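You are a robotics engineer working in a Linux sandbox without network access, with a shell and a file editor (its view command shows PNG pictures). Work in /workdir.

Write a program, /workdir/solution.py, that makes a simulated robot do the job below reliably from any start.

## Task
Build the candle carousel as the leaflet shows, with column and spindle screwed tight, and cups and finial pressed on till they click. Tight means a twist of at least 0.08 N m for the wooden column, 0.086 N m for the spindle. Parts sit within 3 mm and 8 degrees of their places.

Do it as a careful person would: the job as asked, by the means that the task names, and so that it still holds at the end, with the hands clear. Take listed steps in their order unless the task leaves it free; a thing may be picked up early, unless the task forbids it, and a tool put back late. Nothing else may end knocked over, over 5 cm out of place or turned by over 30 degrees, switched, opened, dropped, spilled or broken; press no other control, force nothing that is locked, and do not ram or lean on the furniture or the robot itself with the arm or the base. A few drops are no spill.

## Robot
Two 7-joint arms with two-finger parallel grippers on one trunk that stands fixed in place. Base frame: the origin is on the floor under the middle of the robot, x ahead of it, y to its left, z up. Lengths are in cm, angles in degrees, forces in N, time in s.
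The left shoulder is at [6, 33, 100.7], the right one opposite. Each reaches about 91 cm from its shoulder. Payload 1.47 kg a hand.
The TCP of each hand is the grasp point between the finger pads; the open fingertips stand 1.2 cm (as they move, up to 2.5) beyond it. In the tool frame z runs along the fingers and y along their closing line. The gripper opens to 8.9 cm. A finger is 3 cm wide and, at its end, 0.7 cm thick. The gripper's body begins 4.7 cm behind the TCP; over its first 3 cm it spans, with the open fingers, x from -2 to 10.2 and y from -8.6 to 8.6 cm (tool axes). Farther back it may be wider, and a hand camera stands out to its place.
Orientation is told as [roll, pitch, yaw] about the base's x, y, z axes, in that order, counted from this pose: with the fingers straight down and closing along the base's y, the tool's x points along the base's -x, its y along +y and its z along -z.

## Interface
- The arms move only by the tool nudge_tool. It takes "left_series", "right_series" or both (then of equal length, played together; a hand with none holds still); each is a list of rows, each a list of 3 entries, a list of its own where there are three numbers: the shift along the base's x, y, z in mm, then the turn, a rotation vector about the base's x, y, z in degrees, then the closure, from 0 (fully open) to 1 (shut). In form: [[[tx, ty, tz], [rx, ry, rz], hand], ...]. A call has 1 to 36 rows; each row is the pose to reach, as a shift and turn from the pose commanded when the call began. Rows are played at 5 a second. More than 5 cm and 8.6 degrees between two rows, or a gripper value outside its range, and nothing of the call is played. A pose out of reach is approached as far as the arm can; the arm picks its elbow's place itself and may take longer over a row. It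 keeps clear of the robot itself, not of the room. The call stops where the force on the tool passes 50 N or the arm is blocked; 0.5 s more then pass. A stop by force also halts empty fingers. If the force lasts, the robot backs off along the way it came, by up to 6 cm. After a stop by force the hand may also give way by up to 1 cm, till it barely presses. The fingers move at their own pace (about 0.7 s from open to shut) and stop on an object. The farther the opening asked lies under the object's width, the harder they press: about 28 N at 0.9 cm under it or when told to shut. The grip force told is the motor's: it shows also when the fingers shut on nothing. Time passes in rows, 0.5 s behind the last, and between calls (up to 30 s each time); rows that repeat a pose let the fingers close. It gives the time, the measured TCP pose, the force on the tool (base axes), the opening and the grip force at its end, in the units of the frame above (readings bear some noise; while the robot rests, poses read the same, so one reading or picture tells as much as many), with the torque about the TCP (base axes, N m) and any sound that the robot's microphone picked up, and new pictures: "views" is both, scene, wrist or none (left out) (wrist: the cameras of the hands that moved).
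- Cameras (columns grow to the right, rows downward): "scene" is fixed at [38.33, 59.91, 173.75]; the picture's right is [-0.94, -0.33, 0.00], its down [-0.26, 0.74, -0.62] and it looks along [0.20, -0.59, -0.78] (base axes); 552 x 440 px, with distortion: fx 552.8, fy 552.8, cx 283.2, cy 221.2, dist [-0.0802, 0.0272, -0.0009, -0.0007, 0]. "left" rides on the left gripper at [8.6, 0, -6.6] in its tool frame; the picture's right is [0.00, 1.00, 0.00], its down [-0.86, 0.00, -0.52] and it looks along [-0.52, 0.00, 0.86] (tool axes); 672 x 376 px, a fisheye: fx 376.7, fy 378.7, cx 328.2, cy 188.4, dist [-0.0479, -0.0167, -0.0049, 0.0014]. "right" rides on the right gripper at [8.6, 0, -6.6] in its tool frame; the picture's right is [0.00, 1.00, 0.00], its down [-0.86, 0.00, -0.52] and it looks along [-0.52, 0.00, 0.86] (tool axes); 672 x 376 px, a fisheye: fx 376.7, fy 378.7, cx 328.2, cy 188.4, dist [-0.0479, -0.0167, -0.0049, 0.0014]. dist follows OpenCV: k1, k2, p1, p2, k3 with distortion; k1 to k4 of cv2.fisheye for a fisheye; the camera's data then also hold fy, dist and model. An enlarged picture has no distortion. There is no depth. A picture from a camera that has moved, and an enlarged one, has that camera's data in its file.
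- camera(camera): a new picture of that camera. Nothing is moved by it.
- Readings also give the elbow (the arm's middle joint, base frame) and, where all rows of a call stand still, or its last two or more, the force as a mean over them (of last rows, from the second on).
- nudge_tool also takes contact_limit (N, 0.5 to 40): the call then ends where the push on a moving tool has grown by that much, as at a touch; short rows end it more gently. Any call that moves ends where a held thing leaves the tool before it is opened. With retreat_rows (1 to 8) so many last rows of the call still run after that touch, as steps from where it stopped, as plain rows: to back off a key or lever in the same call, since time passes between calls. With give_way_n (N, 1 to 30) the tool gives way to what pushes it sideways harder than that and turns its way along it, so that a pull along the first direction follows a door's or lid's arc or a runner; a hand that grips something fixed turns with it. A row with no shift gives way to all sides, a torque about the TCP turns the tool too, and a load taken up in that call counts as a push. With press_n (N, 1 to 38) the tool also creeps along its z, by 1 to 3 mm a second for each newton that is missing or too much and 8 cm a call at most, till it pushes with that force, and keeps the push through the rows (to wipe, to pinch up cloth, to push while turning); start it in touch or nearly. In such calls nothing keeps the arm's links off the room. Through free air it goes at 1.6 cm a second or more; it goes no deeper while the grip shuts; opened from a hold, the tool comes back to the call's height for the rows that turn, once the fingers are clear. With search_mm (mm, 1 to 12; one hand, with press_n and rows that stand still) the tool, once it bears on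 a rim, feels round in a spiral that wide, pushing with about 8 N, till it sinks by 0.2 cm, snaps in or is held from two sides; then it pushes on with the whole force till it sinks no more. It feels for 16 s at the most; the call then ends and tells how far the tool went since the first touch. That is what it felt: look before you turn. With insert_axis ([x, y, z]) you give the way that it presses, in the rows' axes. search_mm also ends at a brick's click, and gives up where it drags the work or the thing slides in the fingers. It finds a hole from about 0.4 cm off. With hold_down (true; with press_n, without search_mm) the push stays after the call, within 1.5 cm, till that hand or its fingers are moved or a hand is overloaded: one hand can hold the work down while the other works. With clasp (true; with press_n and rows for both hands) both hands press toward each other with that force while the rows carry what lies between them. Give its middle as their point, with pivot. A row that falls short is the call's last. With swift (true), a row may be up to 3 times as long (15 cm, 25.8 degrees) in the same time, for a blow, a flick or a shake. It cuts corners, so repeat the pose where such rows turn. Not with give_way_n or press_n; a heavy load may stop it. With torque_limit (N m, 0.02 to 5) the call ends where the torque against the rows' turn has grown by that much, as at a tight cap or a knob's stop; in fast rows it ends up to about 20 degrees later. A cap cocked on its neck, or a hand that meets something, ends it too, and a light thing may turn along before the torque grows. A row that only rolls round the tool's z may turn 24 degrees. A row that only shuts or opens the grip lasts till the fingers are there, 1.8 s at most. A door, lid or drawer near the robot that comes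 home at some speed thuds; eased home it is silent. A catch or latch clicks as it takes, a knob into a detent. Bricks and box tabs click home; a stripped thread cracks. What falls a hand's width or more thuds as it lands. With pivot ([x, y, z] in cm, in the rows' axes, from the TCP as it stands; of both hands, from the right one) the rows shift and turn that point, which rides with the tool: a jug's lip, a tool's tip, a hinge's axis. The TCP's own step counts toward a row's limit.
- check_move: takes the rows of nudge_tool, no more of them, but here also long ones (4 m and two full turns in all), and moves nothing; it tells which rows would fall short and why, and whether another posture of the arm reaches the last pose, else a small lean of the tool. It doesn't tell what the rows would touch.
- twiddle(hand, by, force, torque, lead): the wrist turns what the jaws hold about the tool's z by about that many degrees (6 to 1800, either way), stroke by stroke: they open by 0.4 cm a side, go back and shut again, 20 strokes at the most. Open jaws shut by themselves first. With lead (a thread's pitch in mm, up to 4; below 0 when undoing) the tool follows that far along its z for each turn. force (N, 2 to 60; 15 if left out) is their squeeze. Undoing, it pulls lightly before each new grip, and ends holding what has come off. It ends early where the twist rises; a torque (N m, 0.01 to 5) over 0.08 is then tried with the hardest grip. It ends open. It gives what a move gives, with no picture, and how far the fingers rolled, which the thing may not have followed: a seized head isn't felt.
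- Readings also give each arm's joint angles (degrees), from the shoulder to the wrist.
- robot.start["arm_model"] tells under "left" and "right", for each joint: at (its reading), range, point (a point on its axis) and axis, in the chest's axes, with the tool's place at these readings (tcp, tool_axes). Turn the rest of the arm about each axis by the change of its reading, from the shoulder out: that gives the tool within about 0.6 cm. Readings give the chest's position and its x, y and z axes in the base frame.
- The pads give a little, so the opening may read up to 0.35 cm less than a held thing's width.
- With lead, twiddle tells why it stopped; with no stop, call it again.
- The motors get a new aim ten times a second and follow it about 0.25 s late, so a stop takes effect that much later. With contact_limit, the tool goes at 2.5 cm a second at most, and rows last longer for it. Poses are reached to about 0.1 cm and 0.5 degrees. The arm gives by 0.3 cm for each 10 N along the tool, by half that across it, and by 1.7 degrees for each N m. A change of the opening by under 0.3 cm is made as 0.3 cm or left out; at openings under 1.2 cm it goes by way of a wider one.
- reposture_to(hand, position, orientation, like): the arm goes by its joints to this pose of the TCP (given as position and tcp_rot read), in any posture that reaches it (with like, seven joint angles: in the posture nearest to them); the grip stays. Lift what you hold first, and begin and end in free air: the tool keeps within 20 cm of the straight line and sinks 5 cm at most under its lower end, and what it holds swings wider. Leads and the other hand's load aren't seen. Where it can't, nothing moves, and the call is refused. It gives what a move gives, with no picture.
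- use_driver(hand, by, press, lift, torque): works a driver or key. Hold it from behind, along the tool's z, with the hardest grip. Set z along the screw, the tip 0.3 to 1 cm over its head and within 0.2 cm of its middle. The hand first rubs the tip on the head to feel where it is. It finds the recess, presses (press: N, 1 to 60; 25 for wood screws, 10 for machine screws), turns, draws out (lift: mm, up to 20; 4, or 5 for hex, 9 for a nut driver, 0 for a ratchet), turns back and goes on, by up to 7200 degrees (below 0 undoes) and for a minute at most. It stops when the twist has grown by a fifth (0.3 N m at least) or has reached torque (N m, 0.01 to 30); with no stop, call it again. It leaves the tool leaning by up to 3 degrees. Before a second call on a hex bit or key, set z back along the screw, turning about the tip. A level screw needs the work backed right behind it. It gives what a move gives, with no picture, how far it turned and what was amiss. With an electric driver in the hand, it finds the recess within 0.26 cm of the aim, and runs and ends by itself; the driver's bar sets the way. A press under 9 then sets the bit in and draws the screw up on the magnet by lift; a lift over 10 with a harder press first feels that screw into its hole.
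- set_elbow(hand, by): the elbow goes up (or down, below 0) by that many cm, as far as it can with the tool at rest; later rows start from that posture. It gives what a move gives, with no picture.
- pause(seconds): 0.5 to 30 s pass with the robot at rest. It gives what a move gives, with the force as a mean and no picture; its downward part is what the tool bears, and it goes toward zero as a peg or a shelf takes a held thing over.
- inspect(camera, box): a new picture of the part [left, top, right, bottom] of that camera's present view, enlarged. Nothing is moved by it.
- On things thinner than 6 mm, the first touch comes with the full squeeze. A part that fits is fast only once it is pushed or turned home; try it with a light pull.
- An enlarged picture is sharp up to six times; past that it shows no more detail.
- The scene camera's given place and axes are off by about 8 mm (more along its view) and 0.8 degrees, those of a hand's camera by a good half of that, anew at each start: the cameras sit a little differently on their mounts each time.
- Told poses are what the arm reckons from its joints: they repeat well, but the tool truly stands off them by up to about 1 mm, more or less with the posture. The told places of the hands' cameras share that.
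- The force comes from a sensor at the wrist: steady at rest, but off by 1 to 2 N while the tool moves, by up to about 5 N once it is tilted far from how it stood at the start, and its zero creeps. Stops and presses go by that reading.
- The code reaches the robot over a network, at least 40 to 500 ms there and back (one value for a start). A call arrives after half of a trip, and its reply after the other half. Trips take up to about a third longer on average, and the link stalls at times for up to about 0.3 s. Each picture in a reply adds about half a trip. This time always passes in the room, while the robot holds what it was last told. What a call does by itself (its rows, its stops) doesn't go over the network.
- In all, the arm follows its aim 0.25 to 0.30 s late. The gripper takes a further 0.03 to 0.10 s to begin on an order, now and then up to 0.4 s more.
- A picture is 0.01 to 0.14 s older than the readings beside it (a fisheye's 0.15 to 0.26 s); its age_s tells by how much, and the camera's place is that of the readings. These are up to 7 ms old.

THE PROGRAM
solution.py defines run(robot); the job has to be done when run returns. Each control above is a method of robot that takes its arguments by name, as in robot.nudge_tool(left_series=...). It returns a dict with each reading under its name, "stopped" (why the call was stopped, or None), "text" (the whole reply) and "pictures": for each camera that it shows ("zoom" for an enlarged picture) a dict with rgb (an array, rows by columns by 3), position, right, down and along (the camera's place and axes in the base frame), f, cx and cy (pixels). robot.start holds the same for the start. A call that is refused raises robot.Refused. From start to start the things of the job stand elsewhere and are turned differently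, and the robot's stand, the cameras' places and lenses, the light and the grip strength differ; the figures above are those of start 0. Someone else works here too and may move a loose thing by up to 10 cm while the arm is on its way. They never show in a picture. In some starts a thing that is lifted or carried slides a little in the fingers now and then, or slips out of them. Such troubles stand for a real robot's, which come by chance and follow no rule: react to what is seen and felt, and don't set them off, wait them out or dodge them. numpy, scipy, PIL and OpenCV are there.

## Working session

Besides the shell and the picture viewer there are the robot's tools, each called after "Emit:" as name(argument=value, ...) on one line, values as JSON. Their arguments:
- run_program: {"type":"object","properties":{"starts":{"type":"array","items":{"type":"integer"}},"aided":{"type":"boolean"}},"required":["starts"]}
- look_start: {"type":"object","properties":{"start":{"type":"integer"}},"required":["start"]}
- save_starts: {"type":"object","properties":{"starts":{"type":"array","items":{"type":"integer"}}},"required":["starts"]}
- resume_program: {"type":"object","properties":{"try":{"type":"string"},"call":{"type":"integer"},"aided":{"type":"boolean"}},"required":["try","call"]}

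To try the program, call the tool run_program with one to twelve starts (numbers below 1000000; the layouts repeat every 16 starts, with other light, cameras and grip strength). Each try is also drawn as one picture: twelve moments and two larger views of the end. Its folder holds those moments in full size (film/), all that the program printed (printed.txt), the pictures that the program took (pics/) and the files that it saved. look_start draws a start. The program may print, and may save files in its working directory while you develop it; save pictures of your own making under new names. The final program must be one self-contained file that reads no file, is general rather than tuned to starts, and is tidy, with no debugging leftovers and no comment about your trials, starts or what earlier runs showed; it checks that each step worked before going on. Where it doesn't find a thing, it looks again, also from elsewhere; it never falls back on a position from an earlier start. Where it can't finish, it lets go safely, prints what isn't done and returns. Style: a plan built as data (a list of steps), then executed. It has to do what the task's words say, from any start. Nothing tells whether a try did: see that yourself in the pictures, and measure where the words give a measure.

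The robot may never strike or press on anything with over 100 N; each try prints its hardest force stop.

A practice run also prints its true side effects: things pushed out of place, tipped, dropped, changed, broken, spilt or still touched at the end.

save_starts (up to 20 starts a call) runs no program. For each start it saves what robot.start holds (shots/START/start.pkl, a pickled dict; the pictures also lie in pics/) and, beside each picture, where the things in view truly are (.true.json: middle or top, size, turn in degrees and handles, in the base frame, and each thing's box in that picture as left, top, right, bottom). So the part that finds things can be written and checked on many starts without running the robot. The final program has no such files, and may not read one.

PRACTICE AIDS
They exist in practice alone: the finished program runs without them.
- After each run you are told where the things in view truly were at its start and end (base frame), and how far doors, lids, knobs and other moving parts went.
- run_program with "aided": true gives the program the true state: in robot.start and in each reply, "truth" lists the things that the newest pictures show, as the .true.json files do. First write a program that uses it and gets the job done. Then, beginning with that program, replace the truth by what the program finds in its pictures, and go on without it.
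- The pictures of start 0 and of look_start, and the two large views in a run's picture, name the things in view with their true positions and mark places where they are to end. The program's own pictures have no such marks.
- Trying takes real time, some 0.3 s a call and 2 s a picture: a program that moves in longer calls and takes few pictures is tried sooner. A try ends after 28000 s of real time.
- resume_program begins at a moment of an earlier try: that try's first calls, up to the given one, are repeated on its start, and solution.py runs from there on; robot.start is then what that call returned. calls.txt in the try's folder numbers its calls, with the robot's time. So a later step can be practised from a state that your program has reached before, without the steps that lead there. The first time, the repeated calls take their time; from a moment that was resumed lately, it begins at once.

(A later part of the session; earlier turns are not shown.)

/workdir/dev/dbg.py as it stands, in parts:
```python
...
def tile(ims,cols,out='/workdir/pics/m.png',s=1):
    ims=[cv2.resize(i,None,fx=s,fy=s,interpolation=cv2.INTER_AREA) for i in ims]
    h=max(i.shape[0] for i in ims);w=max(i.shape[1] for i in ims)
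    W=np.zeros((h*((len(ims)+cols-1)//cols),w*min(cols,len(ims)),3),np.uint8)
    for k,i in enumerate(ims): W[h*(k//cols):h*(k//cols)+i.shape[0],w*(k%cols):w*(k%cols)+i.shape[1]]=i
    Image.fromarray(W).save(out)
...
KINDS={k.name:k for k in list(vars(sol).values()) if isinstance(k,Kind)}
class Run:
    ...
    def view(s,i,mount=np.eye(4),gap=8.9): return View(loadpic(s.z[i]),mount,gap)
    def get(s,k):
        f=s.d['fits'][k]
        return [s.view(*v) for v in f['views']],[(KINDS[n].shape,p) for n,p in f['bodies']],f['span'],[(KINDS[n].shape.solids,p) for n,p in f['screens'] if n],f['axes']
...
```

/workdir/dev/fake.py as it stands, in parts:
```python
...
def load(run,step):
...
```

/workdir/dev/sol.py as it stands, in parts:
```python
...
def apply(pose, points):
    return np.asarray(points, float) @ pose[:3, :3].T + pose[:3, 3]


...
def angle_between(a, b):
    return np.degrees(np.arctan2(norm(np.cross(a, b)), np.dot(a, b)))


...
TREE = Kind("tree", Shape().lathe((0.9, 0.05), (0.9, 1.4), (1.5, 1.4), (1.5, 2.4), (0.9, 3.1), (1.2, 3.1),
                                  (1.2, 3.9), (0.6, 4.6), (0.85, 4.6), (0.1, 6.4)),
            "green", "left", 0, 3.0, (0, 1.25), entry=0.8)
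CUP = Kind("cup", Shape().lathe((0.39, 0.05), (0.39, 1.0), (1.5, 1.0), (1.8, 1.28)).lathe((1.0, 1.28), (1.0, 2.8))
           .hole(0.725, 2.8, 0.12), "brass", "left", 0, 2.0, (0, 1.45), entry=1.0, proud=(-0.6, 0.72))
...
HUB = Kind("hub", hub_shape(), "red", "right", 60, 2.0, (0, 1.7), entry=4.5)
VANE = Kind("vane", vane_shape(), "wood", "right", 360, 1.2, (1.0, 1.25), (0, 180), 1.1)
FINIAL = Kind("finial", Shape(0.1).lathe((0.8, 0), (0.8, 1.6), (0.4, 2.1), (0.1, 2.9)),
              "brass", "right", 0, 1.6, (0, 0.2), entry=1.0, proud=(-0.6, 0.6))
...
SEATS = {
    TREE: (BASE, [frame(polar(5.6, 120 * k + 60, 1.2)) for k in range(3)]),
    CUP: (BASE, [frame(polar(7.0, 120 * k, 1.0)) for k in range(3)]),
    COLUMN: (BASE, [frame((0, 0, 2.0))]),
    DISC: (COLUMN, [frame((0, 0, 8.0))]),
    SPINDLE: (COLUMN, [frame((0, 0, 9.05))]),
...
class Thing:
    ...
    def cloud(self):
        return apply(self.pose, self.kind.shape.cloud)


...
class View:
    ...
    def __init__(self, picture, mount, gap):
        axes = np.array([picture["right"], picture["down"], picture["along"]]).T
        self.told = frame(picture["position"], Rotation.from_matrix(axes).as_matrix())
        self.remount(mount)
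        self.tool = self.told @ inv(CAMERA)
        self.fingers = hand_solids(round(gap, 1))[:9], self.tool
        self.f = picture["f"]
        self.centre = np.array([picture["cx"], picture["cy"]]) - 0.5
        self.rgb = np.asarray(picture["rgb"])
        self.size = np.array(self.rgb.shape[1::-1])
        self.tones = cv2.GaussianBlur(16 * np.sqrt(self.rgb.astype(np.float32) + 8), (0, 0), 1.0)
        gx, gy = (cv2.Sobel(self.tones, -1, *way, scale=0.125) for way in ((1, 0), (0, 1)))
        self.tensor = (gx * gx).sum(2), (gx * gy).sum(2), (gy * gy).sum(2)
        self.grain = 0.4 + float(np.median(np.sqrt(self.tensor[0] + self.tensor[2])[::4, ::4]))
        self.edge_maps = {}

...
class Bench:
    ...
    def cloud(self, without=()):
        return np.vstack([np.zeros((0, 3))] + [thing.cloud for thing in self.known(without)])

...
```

```bash
cd /workdir && ./lg 019_start23 '== step 12' 330 | head -30; ./lg 019_start28 '== step 11' 330 | grep -B3 -A3 'held thing'; ls runs/019_start23 runs/019_start23/pics | tail -30
```

```text
== step 12 cup 2 call 118 real 291 cpu 11
 plan cup 3.85 (315,10)
 #119 nudge left_se=19 t 281.9 [68.39,11.71,83.38] [-0.1,9.9,50.5] F [-0.4,0.0,-0.4] T [-0.03,-0.06,0.0] g 4.49 q [-6,56,38,65,-23,71,-102]
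 fit81 v[34] cup [68.41 11.68 75.13] d [0.06 -0. -0.07] [0.2 -0.2 -0.] q 0.97 seen 1.00 
 #121 nudge left_se=1 t 283.3 [68.42,11.76,83.2] [0.0,9.9,50.2] F [-0.5,0.3,-0.4] T [-0.06,-0.05,0.0] g 3.28 q [-6,56,38,65,-23,71,-102]
 #122 nudge left_se=8 contact=6 t 285.7 [68.45,11.72,79.24] [0.0,9.9,50.0] F [-0.4,0.1,-0.2] T [-0.03,-0.07,0.01] g 3.28 q [-6,59,37,66,-24,67,-102]
 #123 nudge left_se=2 t 287.3 [68.45,11.73,79.25] [-0.1,9.9,50.0] F [-0.1,0.2,0.6] T [-0.04,-0.05,0.01] g 2.04 q [-6,59,37,66,-24,67,-102]
 #124 nudge left_se=5 t 289.0 [68.43,11.74,81.74] [-0.1,9.9,50.0] F [-0.2,0.5,-1.0] T [-0.1,-0.04,0.0] g 2.04 q [-6,57,38,66,-23,70,-102]
 #125 nudge left_se=19 t 292.8 [53.71,1.94,81.76] [0.1,10.0,143.9] F [-0.3,0.4,-0.2] T [-0.08,-0.06,0.0] g 0.0 stopped in row 17 (left hand): the held thing left the tool; the commanded pose is now the measured one q [12,26,22,114,-16,32,8]
cup 2: the cup has slipped out of the left hand
 #126 nudge left_se=20 t 298.2 [51.78,-1.57,100.66] [0.1,19.9,143.0] F [-0.5,0.0,-0.2] T [-0.02,-0.09,0.02] g 8.87 q [10,5,28,111,-4,44,3]
 #128 nudge left_se=14 t 302.2 [51.57,8.08,100.61] [0.2,20.2,151.4] F [-0.5,0.0,-0.5] T [-0.04,-0.09,0.02] g 8.87 q [5,-6,23,124,4,42,-3]
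 #130 nudge left_se=14 t 306.1 [59.61,3.15,100.69] [-0.1,20.0,150.8] F [-0.6,0.2,-0.5] T [-0.07,-0.1,0.01] g 8.87 q [8,13,24,102,-8,46,5]
 #132 nudge left_se=20 t 311.3 [46.16,-10.26,100.59] [-0.4,19.7,132.5] F [-0.2,0.2,-0.1] T [-0.06,-0.03,0.0] g 8.87 q [17,9,32,107,-8,45,5]
 #134 nudge left_se=26 t 317.7 [45.45,16.83,100.63] [0.4,20.2,157.9] F [-0.4,0.0,-0.3] T [-0.03,-0.08,0.02] g 8.87 q [5,-25,16,140,11,44,-8]
cup 2: not found: cup
 #136 nudge left_se=20 t 322.9 [51.74,-1.55,100.73] [0.0,19.9,143.2] F [-0.6,0.0,-0.2] T [-0.04,-0.1,0.02] g 8.87 q [10,5,28,111,-4,44,3]
 #138 nudge left_se=14 t 326.8 [51.62,8.09,100.61] [0.0,20.0,151.3] F [-0.6,0.0,-0.4] T [-0.04,-0.11,0.02] g 8.87 q [5,-6,23,123,4,42,-3]
 #140 nudge left_se=14 t 330.8 [59.59,3.15,100.61] [0.0,19.9,150.8] F [-0.8,0.2,-0.1] T [-0.06,-0.11,0.01] g 8.87 q [8,13,23,102,-8,46,5]
 #142 nudge left_se=20 t 335.9 [46.11,-10.29,100.7] [-0.3,20.0,132.9] F [-0.5,0.0,-0.6] T [-0.05,-0.1,0.02] g 8.87 q [17,9,32,108,-8,45,5]
 #144 nudge left_se=26 t 342.3 [45.37,16.77,100.66] [0.0,19.9,157.5] F [-0.9,0.0,-0.1] T [-0.04,-0.14,0.03] g 8.87 q [5,-25,16,140,11,44,-8]
cup 2: not found: cup
 #146 nudge left_se=20 t 347.5 [51.84,-1.53,100.7] [0.2,20.0,143.0] F [-0.4,0.4,-0.2] T [-0.08,-0.07,0.0] g 8.87 q [10,5,28,112,-4,44,2]
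 #148 nudge left_se=14 t 351.4 [51.58,8.08,100.65] [0.1,19.9,151.5] F [-0.9,0.4,-0.7] T [-0.1,-0.17,0.01] g 8.87 q [5,-6,23,123,4,42,-2]
 #150 nudge left_se=14 t 355.3 [59.59,3.19,100.58] [-0.3,20.0,150.9] F [-1.1,0.2,-0.4] T [-0.07,-0.17,0.02] g 8.87 q [8,13,23,102,-8,46,5]
 #152 nudge left_se=20 t 360.5 [46.09,-10.3,100.62] [0.0,19.8,133.0] F [-0.7,0.1,-0.2] T [-0.03,-0.11,0.03] g 8.87 q [17,9,32,108,-7,45,5]
 #154 nudge left_se=26 t 366.9 [45.48,16.86,100.69] [-0.1,19.8,157.5] F [-0.7,0.0,-0.4] T [-0.03,-0.12,0.02] g 8.87 q [6,-24,15,140,9,44,-7]
cup 2: not found: cup
 #156 nudge left_se=21 t 372.3 [51.79,-1.61,100.61] [0.0,19.9,142.9] F [-1.2,0.3,-0.4] T [-0.07,-0.19,0.03] g 8.87 q [12,5,26,111,-4,44,2]
 #158 nudge left_se=14 t 376.2 [51.59,8.13,100.62] [0.1,20.2,151.4] F [-1.2,0.4,-0.4] T [-0.08,-0.19,0.02] g 8.87 q [7,-6,21,124,4,42,-2]
 #124 nudge left_se=3 t 304.8 [66.97,-0.42,79.12] [-0.4,10.7,157.8] F [-0.3,-0.3,2.7] T [-0.05,0.08,0.0] g 1.96 q [21,49,11,78,-14,44,15]
 pressed 28
 #125 nudge left_se=2 t 306.2 [66.88,-0.38,78.84] [-0.4,10.7,157.8] F [-0.7,0.0,1.1] T [-0.04,0.01,-0.01] g 3.45 q [21,49,11,78,-14,43,15]
 #126 nudge left_se=8 t 307.6 [66.89,-0.28,81.62] [-0.4,10.7,157.8] F [-0.4,0.2,0.3] T [-0.03,-0.04,0.01] g 3.28 stopped in row 3 (left hand): the held thing left the tool; the commanded pose is now the measured one q [21,47,12,78,-14,46,15]
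 fit83 v[35] cup [67.06 -0.37 75.11] d [0. 0.06 0.2] [0.3 -0.2 -0.] q 0.92 seen 0.97 TRUE dxy [0.17 -0.19] z [75.0,77.9] yaw -172.0 tilt 1
 fit84 v[35] base [60.73 -3.22 74.07] d [0.56 0.55 0.02] [0. 0. -0.3] q 0.55 seen 0.22 TRUE dxy [0.13 -0.02] z [74.0,77.2] yaw -65.0 tilt 0
 ck [-0.06 0.23 0.05] 0.8 0.92
174_zoom.json
174_zoom.png
176_zoom.json
176_zoom.png
178_zoom.json
178_zoom.png
181_zoom.json
181_zoom.png
183_zoom.json
183_zoom.png
185_zoom.json
185_zoom.png
187_zoom.json
187_zoom.png
190_zoom.json
190_zoom.png
192_zoom.json
192_zoom.png
194_zoom.json
194_zoom.png
196_zoom.json
196_zoom.png
198_zoom.json
198_zoom.png
200_left.json
200_left.png
201_right.json
201_right.png
202_scene.json
202_scene.png
```

View /workdir/runs/019_start23/film.png

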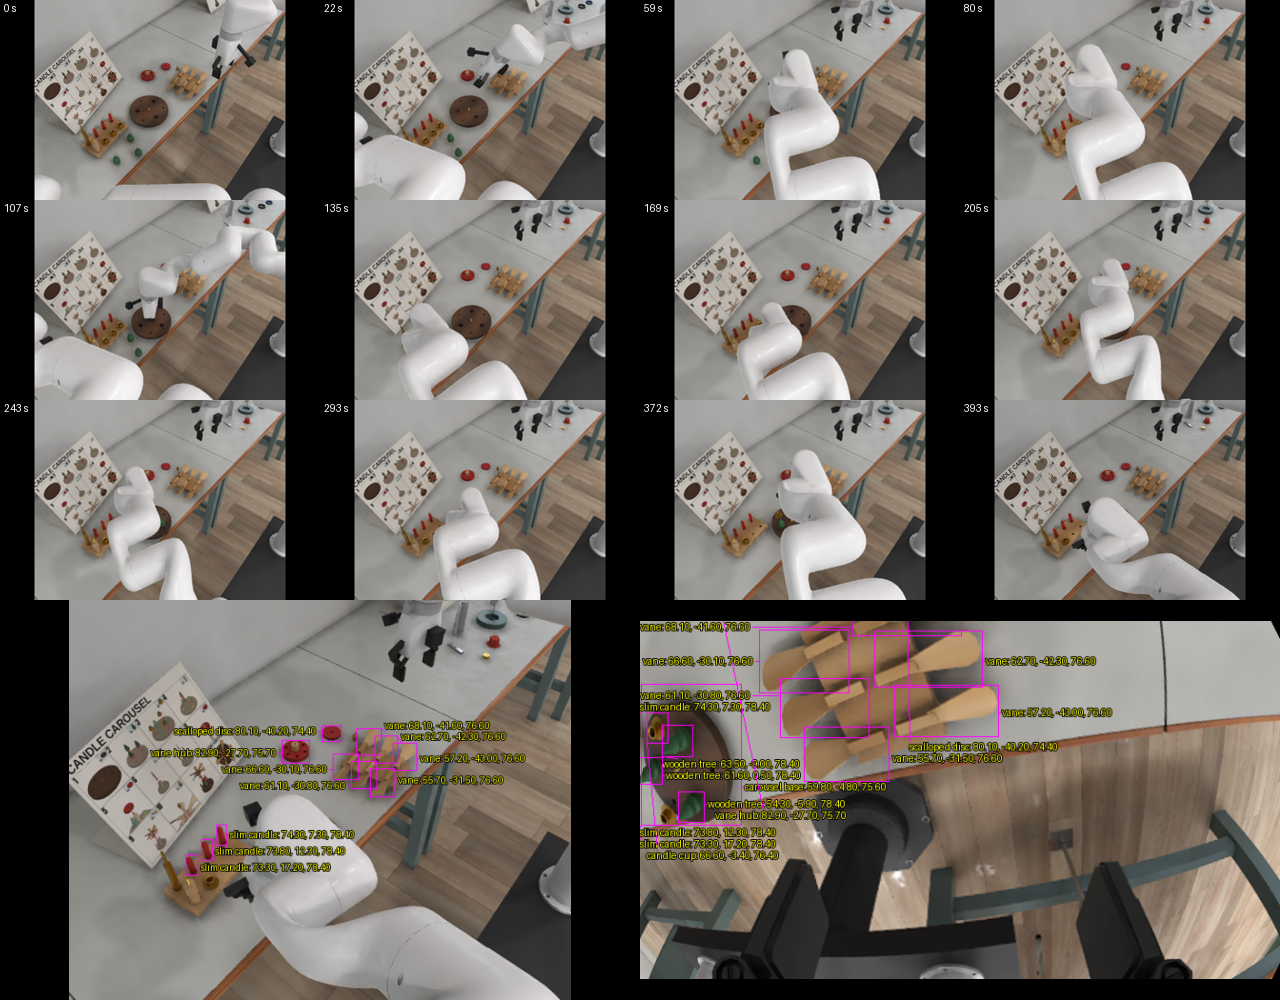

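```bash
cd /workdir && cat dev/dbg.py; ls runs/019_start23/pics | grep png | sed -n '35,42p'
```

```text
import glob,json,sys,os,time,pickle
import numpy as np, cv2
from PIL import Image
np.set_printoptions(precision=3,suppress=True,linewidth=170)
def build(extra=()):
    return ''.join(open(f).read() for f in sorted(glob.glob('/workdir/dev/src/*.py'))+list(extra))
open('/workdir/dev/sol.py','w').write(build())
sys.path.insert(0,'/workdir/dev')
import sol
from sol import *
def loadpic(path):
    d=json.load(open(path.replace('.png','.json'))); d['rgb']=np.array(Image.open(path).convert('RGB')); return d
def overlay(v,bodies,screens=(),im=None,col=(0,255,255)):
    im=(255*(v.rgb/255.)**.75).astype(np.uint8) if im is None else im
    t=Trace(v,bodies,screens)
    for p,w in zip(t.pixels()[0],t.weights):
        cv2.circle(im,(int(p[0]*16),int(p[1]*16)),14,col if w>.5 else (255,0,255),-1,cv2.LINE_AA,4)
    return im
def tile(ims,cols,out='/workdir/pics/m.png',s=1):
    ims=[cv2.resize(i,None,fx=s,fy=s,interpolation=cv2.INTER_AREA) for i in ims]
    h=max(i.shape[0] for i in ims);w=max(i.shape[1] for i in ims)
    W=np.zeros((h*((len(ims)+cols-1)//cols),w*min(cols,len(ims)),3),np.uint8)
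    for k,i in enumerate(ims): W[h*(k//cols):h*(k//cols)+i.shape[0],w*(k%cols):w*(k%cols)+i.shape[1]]=i
    Image.fromarray(W).save(out)
def desc(p): return np.r_[p[:3,3],Rotation.from_matrix(p[:3,:3]).as_euler('xyz',degrees=True)]
KINDS={k.name:k for k in list(vars(sol).values()) if isinstance(k,Kind)}
class Run:
    def __init__(s,name):
        s.dir=sorted(glob.glob('/workdir/runs/'+name))[-1]
        s.d=pickle.load(open(s.dir+'/dump.pkl','rb')); s.z=sorted(glob.glob(s.dir+'/pics/*_zoom.png'),key=lambda p:int(os.path.basename(p).split('_')[0]))
    def view(s,i,mount=np.eye(4),gap=8.9): return View(loadpic(s.z[i]),mount,gap)
    def get(s,k):
        f=s.d['fits'][k]
        return [s.view(*v) for v in f['views']],[(KINDS[n].shape,p) for n,p in f['bodies']],f['span'],[(KINDS[n].shape.solids,p) for n,p in f['screens'] if n],f['axes']
    def show(s,k,refit=False,span=None):
        views,bodies,sp,screens,axes=s.get(k)
        pose=s.d['fits'][k]['out'][0]
        if refit or span is not None:
            f=fit(views,bodies,sp if span is None else span,screens,axes); pose=f.pose; print(k,desc(pose),'q %.2f seen %.2f'%(f.quality,f.seen))
        b=[(sh,pose@inv(bodies[0][1])@p) for sh,p in bodies]
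        im=overlay(views[0],b,screens); cv2.putText(im,str(k),(5,25),0,.8,(255,255,0),2); return im
126_zoom.png
132_zoom.png
146_zoom.png
148_zoom.png
156_zoom.png
158_zoom.png
160_zoom.png
163_zoom.png
```

```bash
cd /workdir/dev && python3 -c "
from dbg import *
r=Run('019_start23')
tile([r.view(i).rgb for i in (35,36,37,38)],2)
for i in (35,36):
  L=r.d['truth'][i]; L=L.get('things') if isinstance(L,dict) else L
  for t in L:
    if 'cup' in t['name']: print(t)
"
```

```text
{'name': 'candle cup', 'centre': [66.6, -3.4, 76.4], 'size': [3.6, 3.6, 2.8], 'yaw': 175.0, 'tilt': 0, 'foot_top_z': [75.0, 77.8]}
{'name': 'candle cup', 'centre': [66.6, -3.4, 76.4], 'size': [3.6, 3.6, 2.8], 'yaw': 175.0, 'tilt': 0, 'foot_top_z': [75.0, 77.8]}
```

View /workdir/pics/m.png

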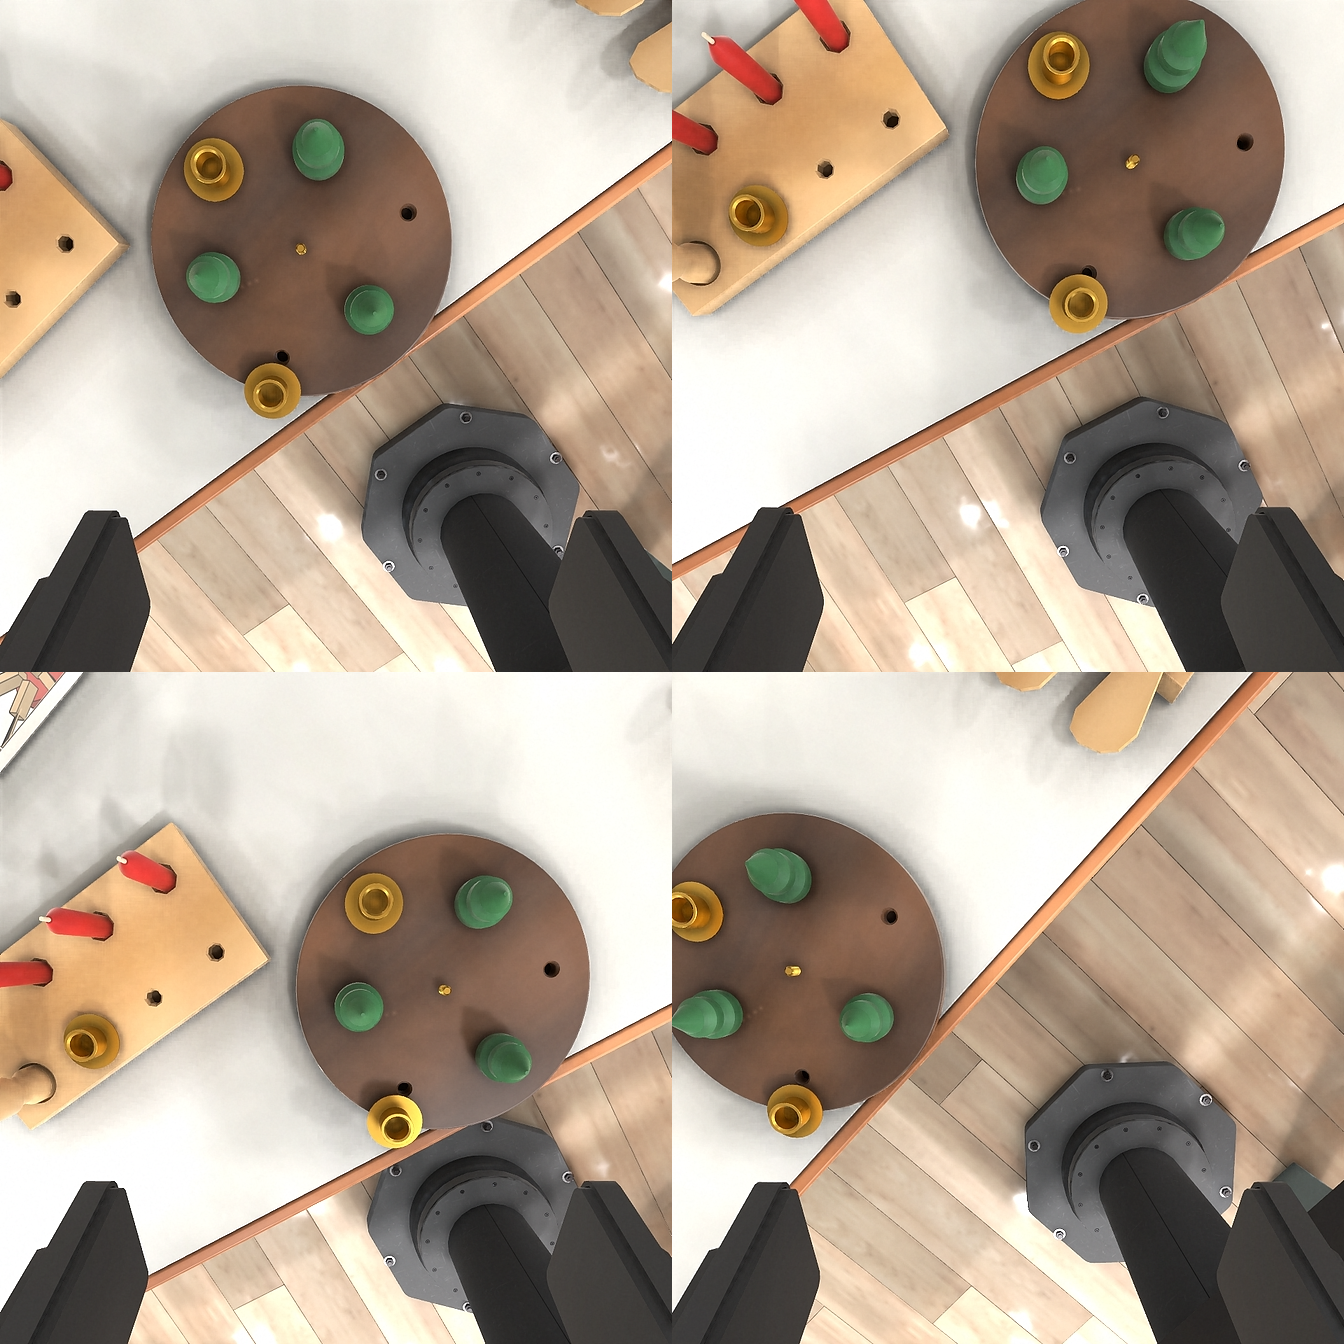

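```bash
cd /workdir/dev && cat ed.py fake.py rs.py && cat > ckstat.py <<'E'
from dbg import *
import collections
S=collections.defaultdict(list); slides=[]
for d in sorted(glob.glob('/workdir/runs/'+sys.argv[1])):
    r=Run(os.path.basename(d)); F=r.d['fits']
    for k,f in enumerate(F):
        n=f['bodies'][0][0]
        if tuple(f['span'])==(1.2, 0.15, 1.8, 0.5, 15, 0.5):
            dd=(f['out'][0]-f['bodies'][0][1])[:3,3]; a=angle_between(f['out'][0][:3,2],f['bodies'][0][1][:3,2])
            if norm(dd)>0.5 or a>4: slides.append((os.path.basename(d),k,n,dd.round(2),round(a,1),round(f['out'][1],2)))
        if tuple(f['span'])[:5]==(0.6,0.6,1.2,7,7) and k+1<len(F):
            kind=KINDS[n]; hk,offs=SEATS[kind]
            j=k+1
            while j+1<len(F) and F[j+1]['views'][0][0]==f['views'][0][0]: j+=1
            h=F[j]
            if h['bodies'][0][0]!=hk.name: continue
            p=f['out'][0]; hp=h['out'][0]
            off=min(((p-hp@o)[:3,3] for o in offs),key=norm)
            eye=np.array(json.load(open(r.z[f['views'][0][0]].replace('.png','.json')))['position'])
            w=eye-apply(p,kind.shape.cloud.mean(0)); w/=norm(w)
            al=off@w; S[n].append((norm(off-al*w),al,off[2],f['out'][1],h['out'][1],h['out'][2]))
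for n,v in S.items():
    v=np.array(v); print(n,len(v),'perp',np.quantile(v[:,0],[.5,.9,1]).round(2),'along',np.quantile(v[:,1],[0,.5,1]).round(2),'z',np.quantile(v[:,2],[0,.5,1]).round(2),'q',v[:,3].min().round(2),'hq',v[:,4].min().round(2),'hseen',v[:,5].min().round(2))
for s in slides: print(s)
E
python3 ckstat.py '019_*'
python3 - <<'E'
import sys; sys.path.insert(0,'/workdir/dev')
from dbg import *
rng=np.random.default_rng(0)
for k in (VANE,TREE,CUP,HUB,FINIAL):
    c=np.vstack([s.corners for s in k.shape.solids]); P=rng.uniform(c.min(0),c.max(0),(400000,3))
    ins=np.zeros(len(P),bool)
    for s in k.shape.solids: ins|=(P@s.normals.T<=s.offsets).all(1)
    g=P[ins].mean(0); print(k.name,'cog',g)
    if k is VANE:
        H=ConvexHull(c)
        for e,sx in zip(H.equations,H.simplices):
            q=g-(e[:3]@g+e[3])*e[:3]; A=c[sx]; b=np.linalg.lstsq(np.r_[A.T,[np.ones(3)]],np.r_[q,1],rcond=None)[0]
            if b.min()>-0.03:
                u=-e[:3]; print('  up',u,'h',-(e[:3]@g+e[3]),b,'roll',np.degrees(np.arctan2(u[1],u[2])),'pitch',np.degrees(np.arcsin(-u[0])))
E
```

```text
def sub(f,a,b,cnt=1):
    import glob
    f=glob.glob('/workdir/dev/src/'+f+'*')[0] if f[0].isdigit() else '/workdir/dev/'+f
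    s=open(f).read(); assert a in s,(f,a); open(f,'w').write(s.replace(a,b,cnt))
def between(f,a,b,new):
    """replace from the start of a up to the start of b (or the end)"""
    import glob
    f=glob.glob('/workdir/dev/src/'+f+'*')[0] if f[0].isdigit() else '/workdir/dev/'+f
    s=open(f).read(); i=s.index(a); j=s.index(b,i+1) if b else len(s); open(f,'w').write(s[:i]+new+s[j:])
# dry run of the planning with a perfect robot and no vision
from dbg import *
import sol
class Fake:
    class Refused(Exception): pass
    def __init__(s):
        s.start=pickle.load(open('/workdir/shots/0/start.pkl','rb'))
def load(run,step):
    st=Run(run).d['states'][step]; b=Builder(Fake()); b.things=[]
    for n,c,v in st['things']:
        t=Thing(KINDS[n],None); t.astray=False; vars(t).update(v); b.things.append(t)
    for t,(n,c,v) in zip(b.things,st['things']): t.carrier=None if c is None else b.arms[c] if isinstance(c,str) else b.things[c]
    b.base=b.things[0]
    for t,(n,c,v) in zip(b.things,st['things']):
        if 'fitted' not in v: t.fitted=t.rides_on(b.base)
    for k,a in b.arms.items(): a.mount=st['arms'][k][0]; a.pose=a.aim=a.park_pose()
    return b
# rs.py run step [last_step|extra.py] : build a solution that resumes at that step
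import sys,glob,pickle,subprocess
d=sorted(glob.glob('/workdir/runs/'+sys.argv[1]))[-1]; step=int(sys.argv[2]); x=sys.argv[3] if len(sys.argv)>3 else '999'
st=pickle.load(open(d+'/dump.pkl','rb'))['states'][step]
code=f"_ST=_pk.loads({pickle.dumps(st)!r})\n_CALL0={st['call']}\n"
if x.isdigit(): code+=f"""
def _main(robot):
    b=_load(robot,_ST)
    carry_out(b,PLAN[{step}:{int(x)+1}])
"""
else: code+=open(x).read()
open('/workdir/dev/_extra.py','w').write(code)
subprocess.run(['/workdir/dev/mk.sh','_extra.py']); print('try',d.split('/')[-1],'call',st['call'])
tree 36 perp [0.05 0.09 0.25] along [-0.17 -0.05  0.08] z [-0.19 -0.06  0.1 ] q 0.83 hq 0.65 hseen 0.17
cup 41 perp [0.25 0.5  0.57] along [-0.45  0.01  0.53] z [-0.23  0.04  0.55] q 0.91 hq 0.52 hseen 0.06
column 10 perp [0.02 0.03 0.03] along [0.03 0.05 0.06] z [0.03 0.05 0.06] q 0.84 hq 0.81 hseen 0.48
disc 10 perp [0.06 0.06 0.07] along [-0.15 -0.11 -0.05] z [-0.15 -0.1  -0.07] q 0.87 hq 0.85 hseen 0.06
spindle 10 perp [0.05 0.08 0.09] along [-0.07 -0.03  0.02] z [-0.09 -0.04 -0.01] q 0.91 hq 0.71 hseen 0.3
candle 30 perp [0.04 0.08 0.11] along [-0.12 -0.05  0.11] z [-0.12 -0.05  0.11] q 0.85 hq 0.95 hseen 0.64
hub 10 perp [0.02 0.04 0.06] along [-0.08 -0.04  0.01] z [-0.06 -0.04  0.01] q 0.9 hq 0.76 hseen 0.13
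vane 60 perp [0.06 0.12 0.16] along [-0.02  0.12  0.4 ] z [0.   0.13 0.35] q 0.85 hq 0.74 hseen 0.22
finial 11 perp [0.04 0.06 0.12] along [-0.14 -0.03  0.17] z [-0.07 -0.01  0.17] q 0.76 hq 0.88 hseen 0.14
('019_start16', 103, 'disc', array([-0.05, -0.05,  0.01]), np.float64(5.3), np.float64(0.85))
('019_start25', 94, 'cup', array([-0.16,  0.14,  0.12]), np.float64(4.9), np.float64(0.95))
('019_start28', 103, 'disc', array([-0.1 , -0.09,  0.64]), np.float64(0.7), np.float64(0.81))
vane cog [ 3.356 -0.001  1.685]
  up [-0.095 -0.725  0.683] h 1.1176681104585688 [0.644 0.335 0.021] roll -46.708876814419455 pitch 5.474296848679734
  up [0.158 0.987 0.   ] h 1.1870643818898068 [ 0.433  0.583 -0.016] roll 90.0 pitch -9.084122394570194
  up [-0.     0.77  -0.638] h 0.8893817871777467 [0.776 0.077 0.147] roll 129.6731180608794 pitch 0.0
  up [ 0.113 -0.969  0.218] h 1.1262895677845155 [0.352 0.216 0.432] roll -77.31310727059352 pitch -6.483781746836239
  up [-0.    -0.866  0.5  ] h 1.1463307853764457 [0.107 0.492 0.401] roll -60.002982304857866 pitch 0.0
  up [-0.     0.219 -0.976] h 0.804831372846704 [0.165 0.595 0.24 ] roll 167.34454346444946 pitch 0.0
  up [-0.156 -0.563  0.811] h 1.0949000226350365 [0.21  0.652 0.138] roll -34.77337581396695 pitch 8.99367362780243
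  up [1. 0. 0.] h 3.896104184124246 [0.449 0.051 0.501] roll 0.0 pitch -90.0
  up [0.986 0.    0.167] h 3.9357521573561085 [0.083 0.433 0.484] roll 0.0 pitch -80.37184387151329
  up [-1.  0.  0.] h 6.323895815875754 [0.481 0.19  0.329] roll 0.0 pitch 90.0
tree cog [-0.001 -0.002  2.553]
cup cog [ 0.004 -0.001  1.666]
hub cog [-0.002  0.004  0.865]
finial cog [-0.001  0.     1.015]
```

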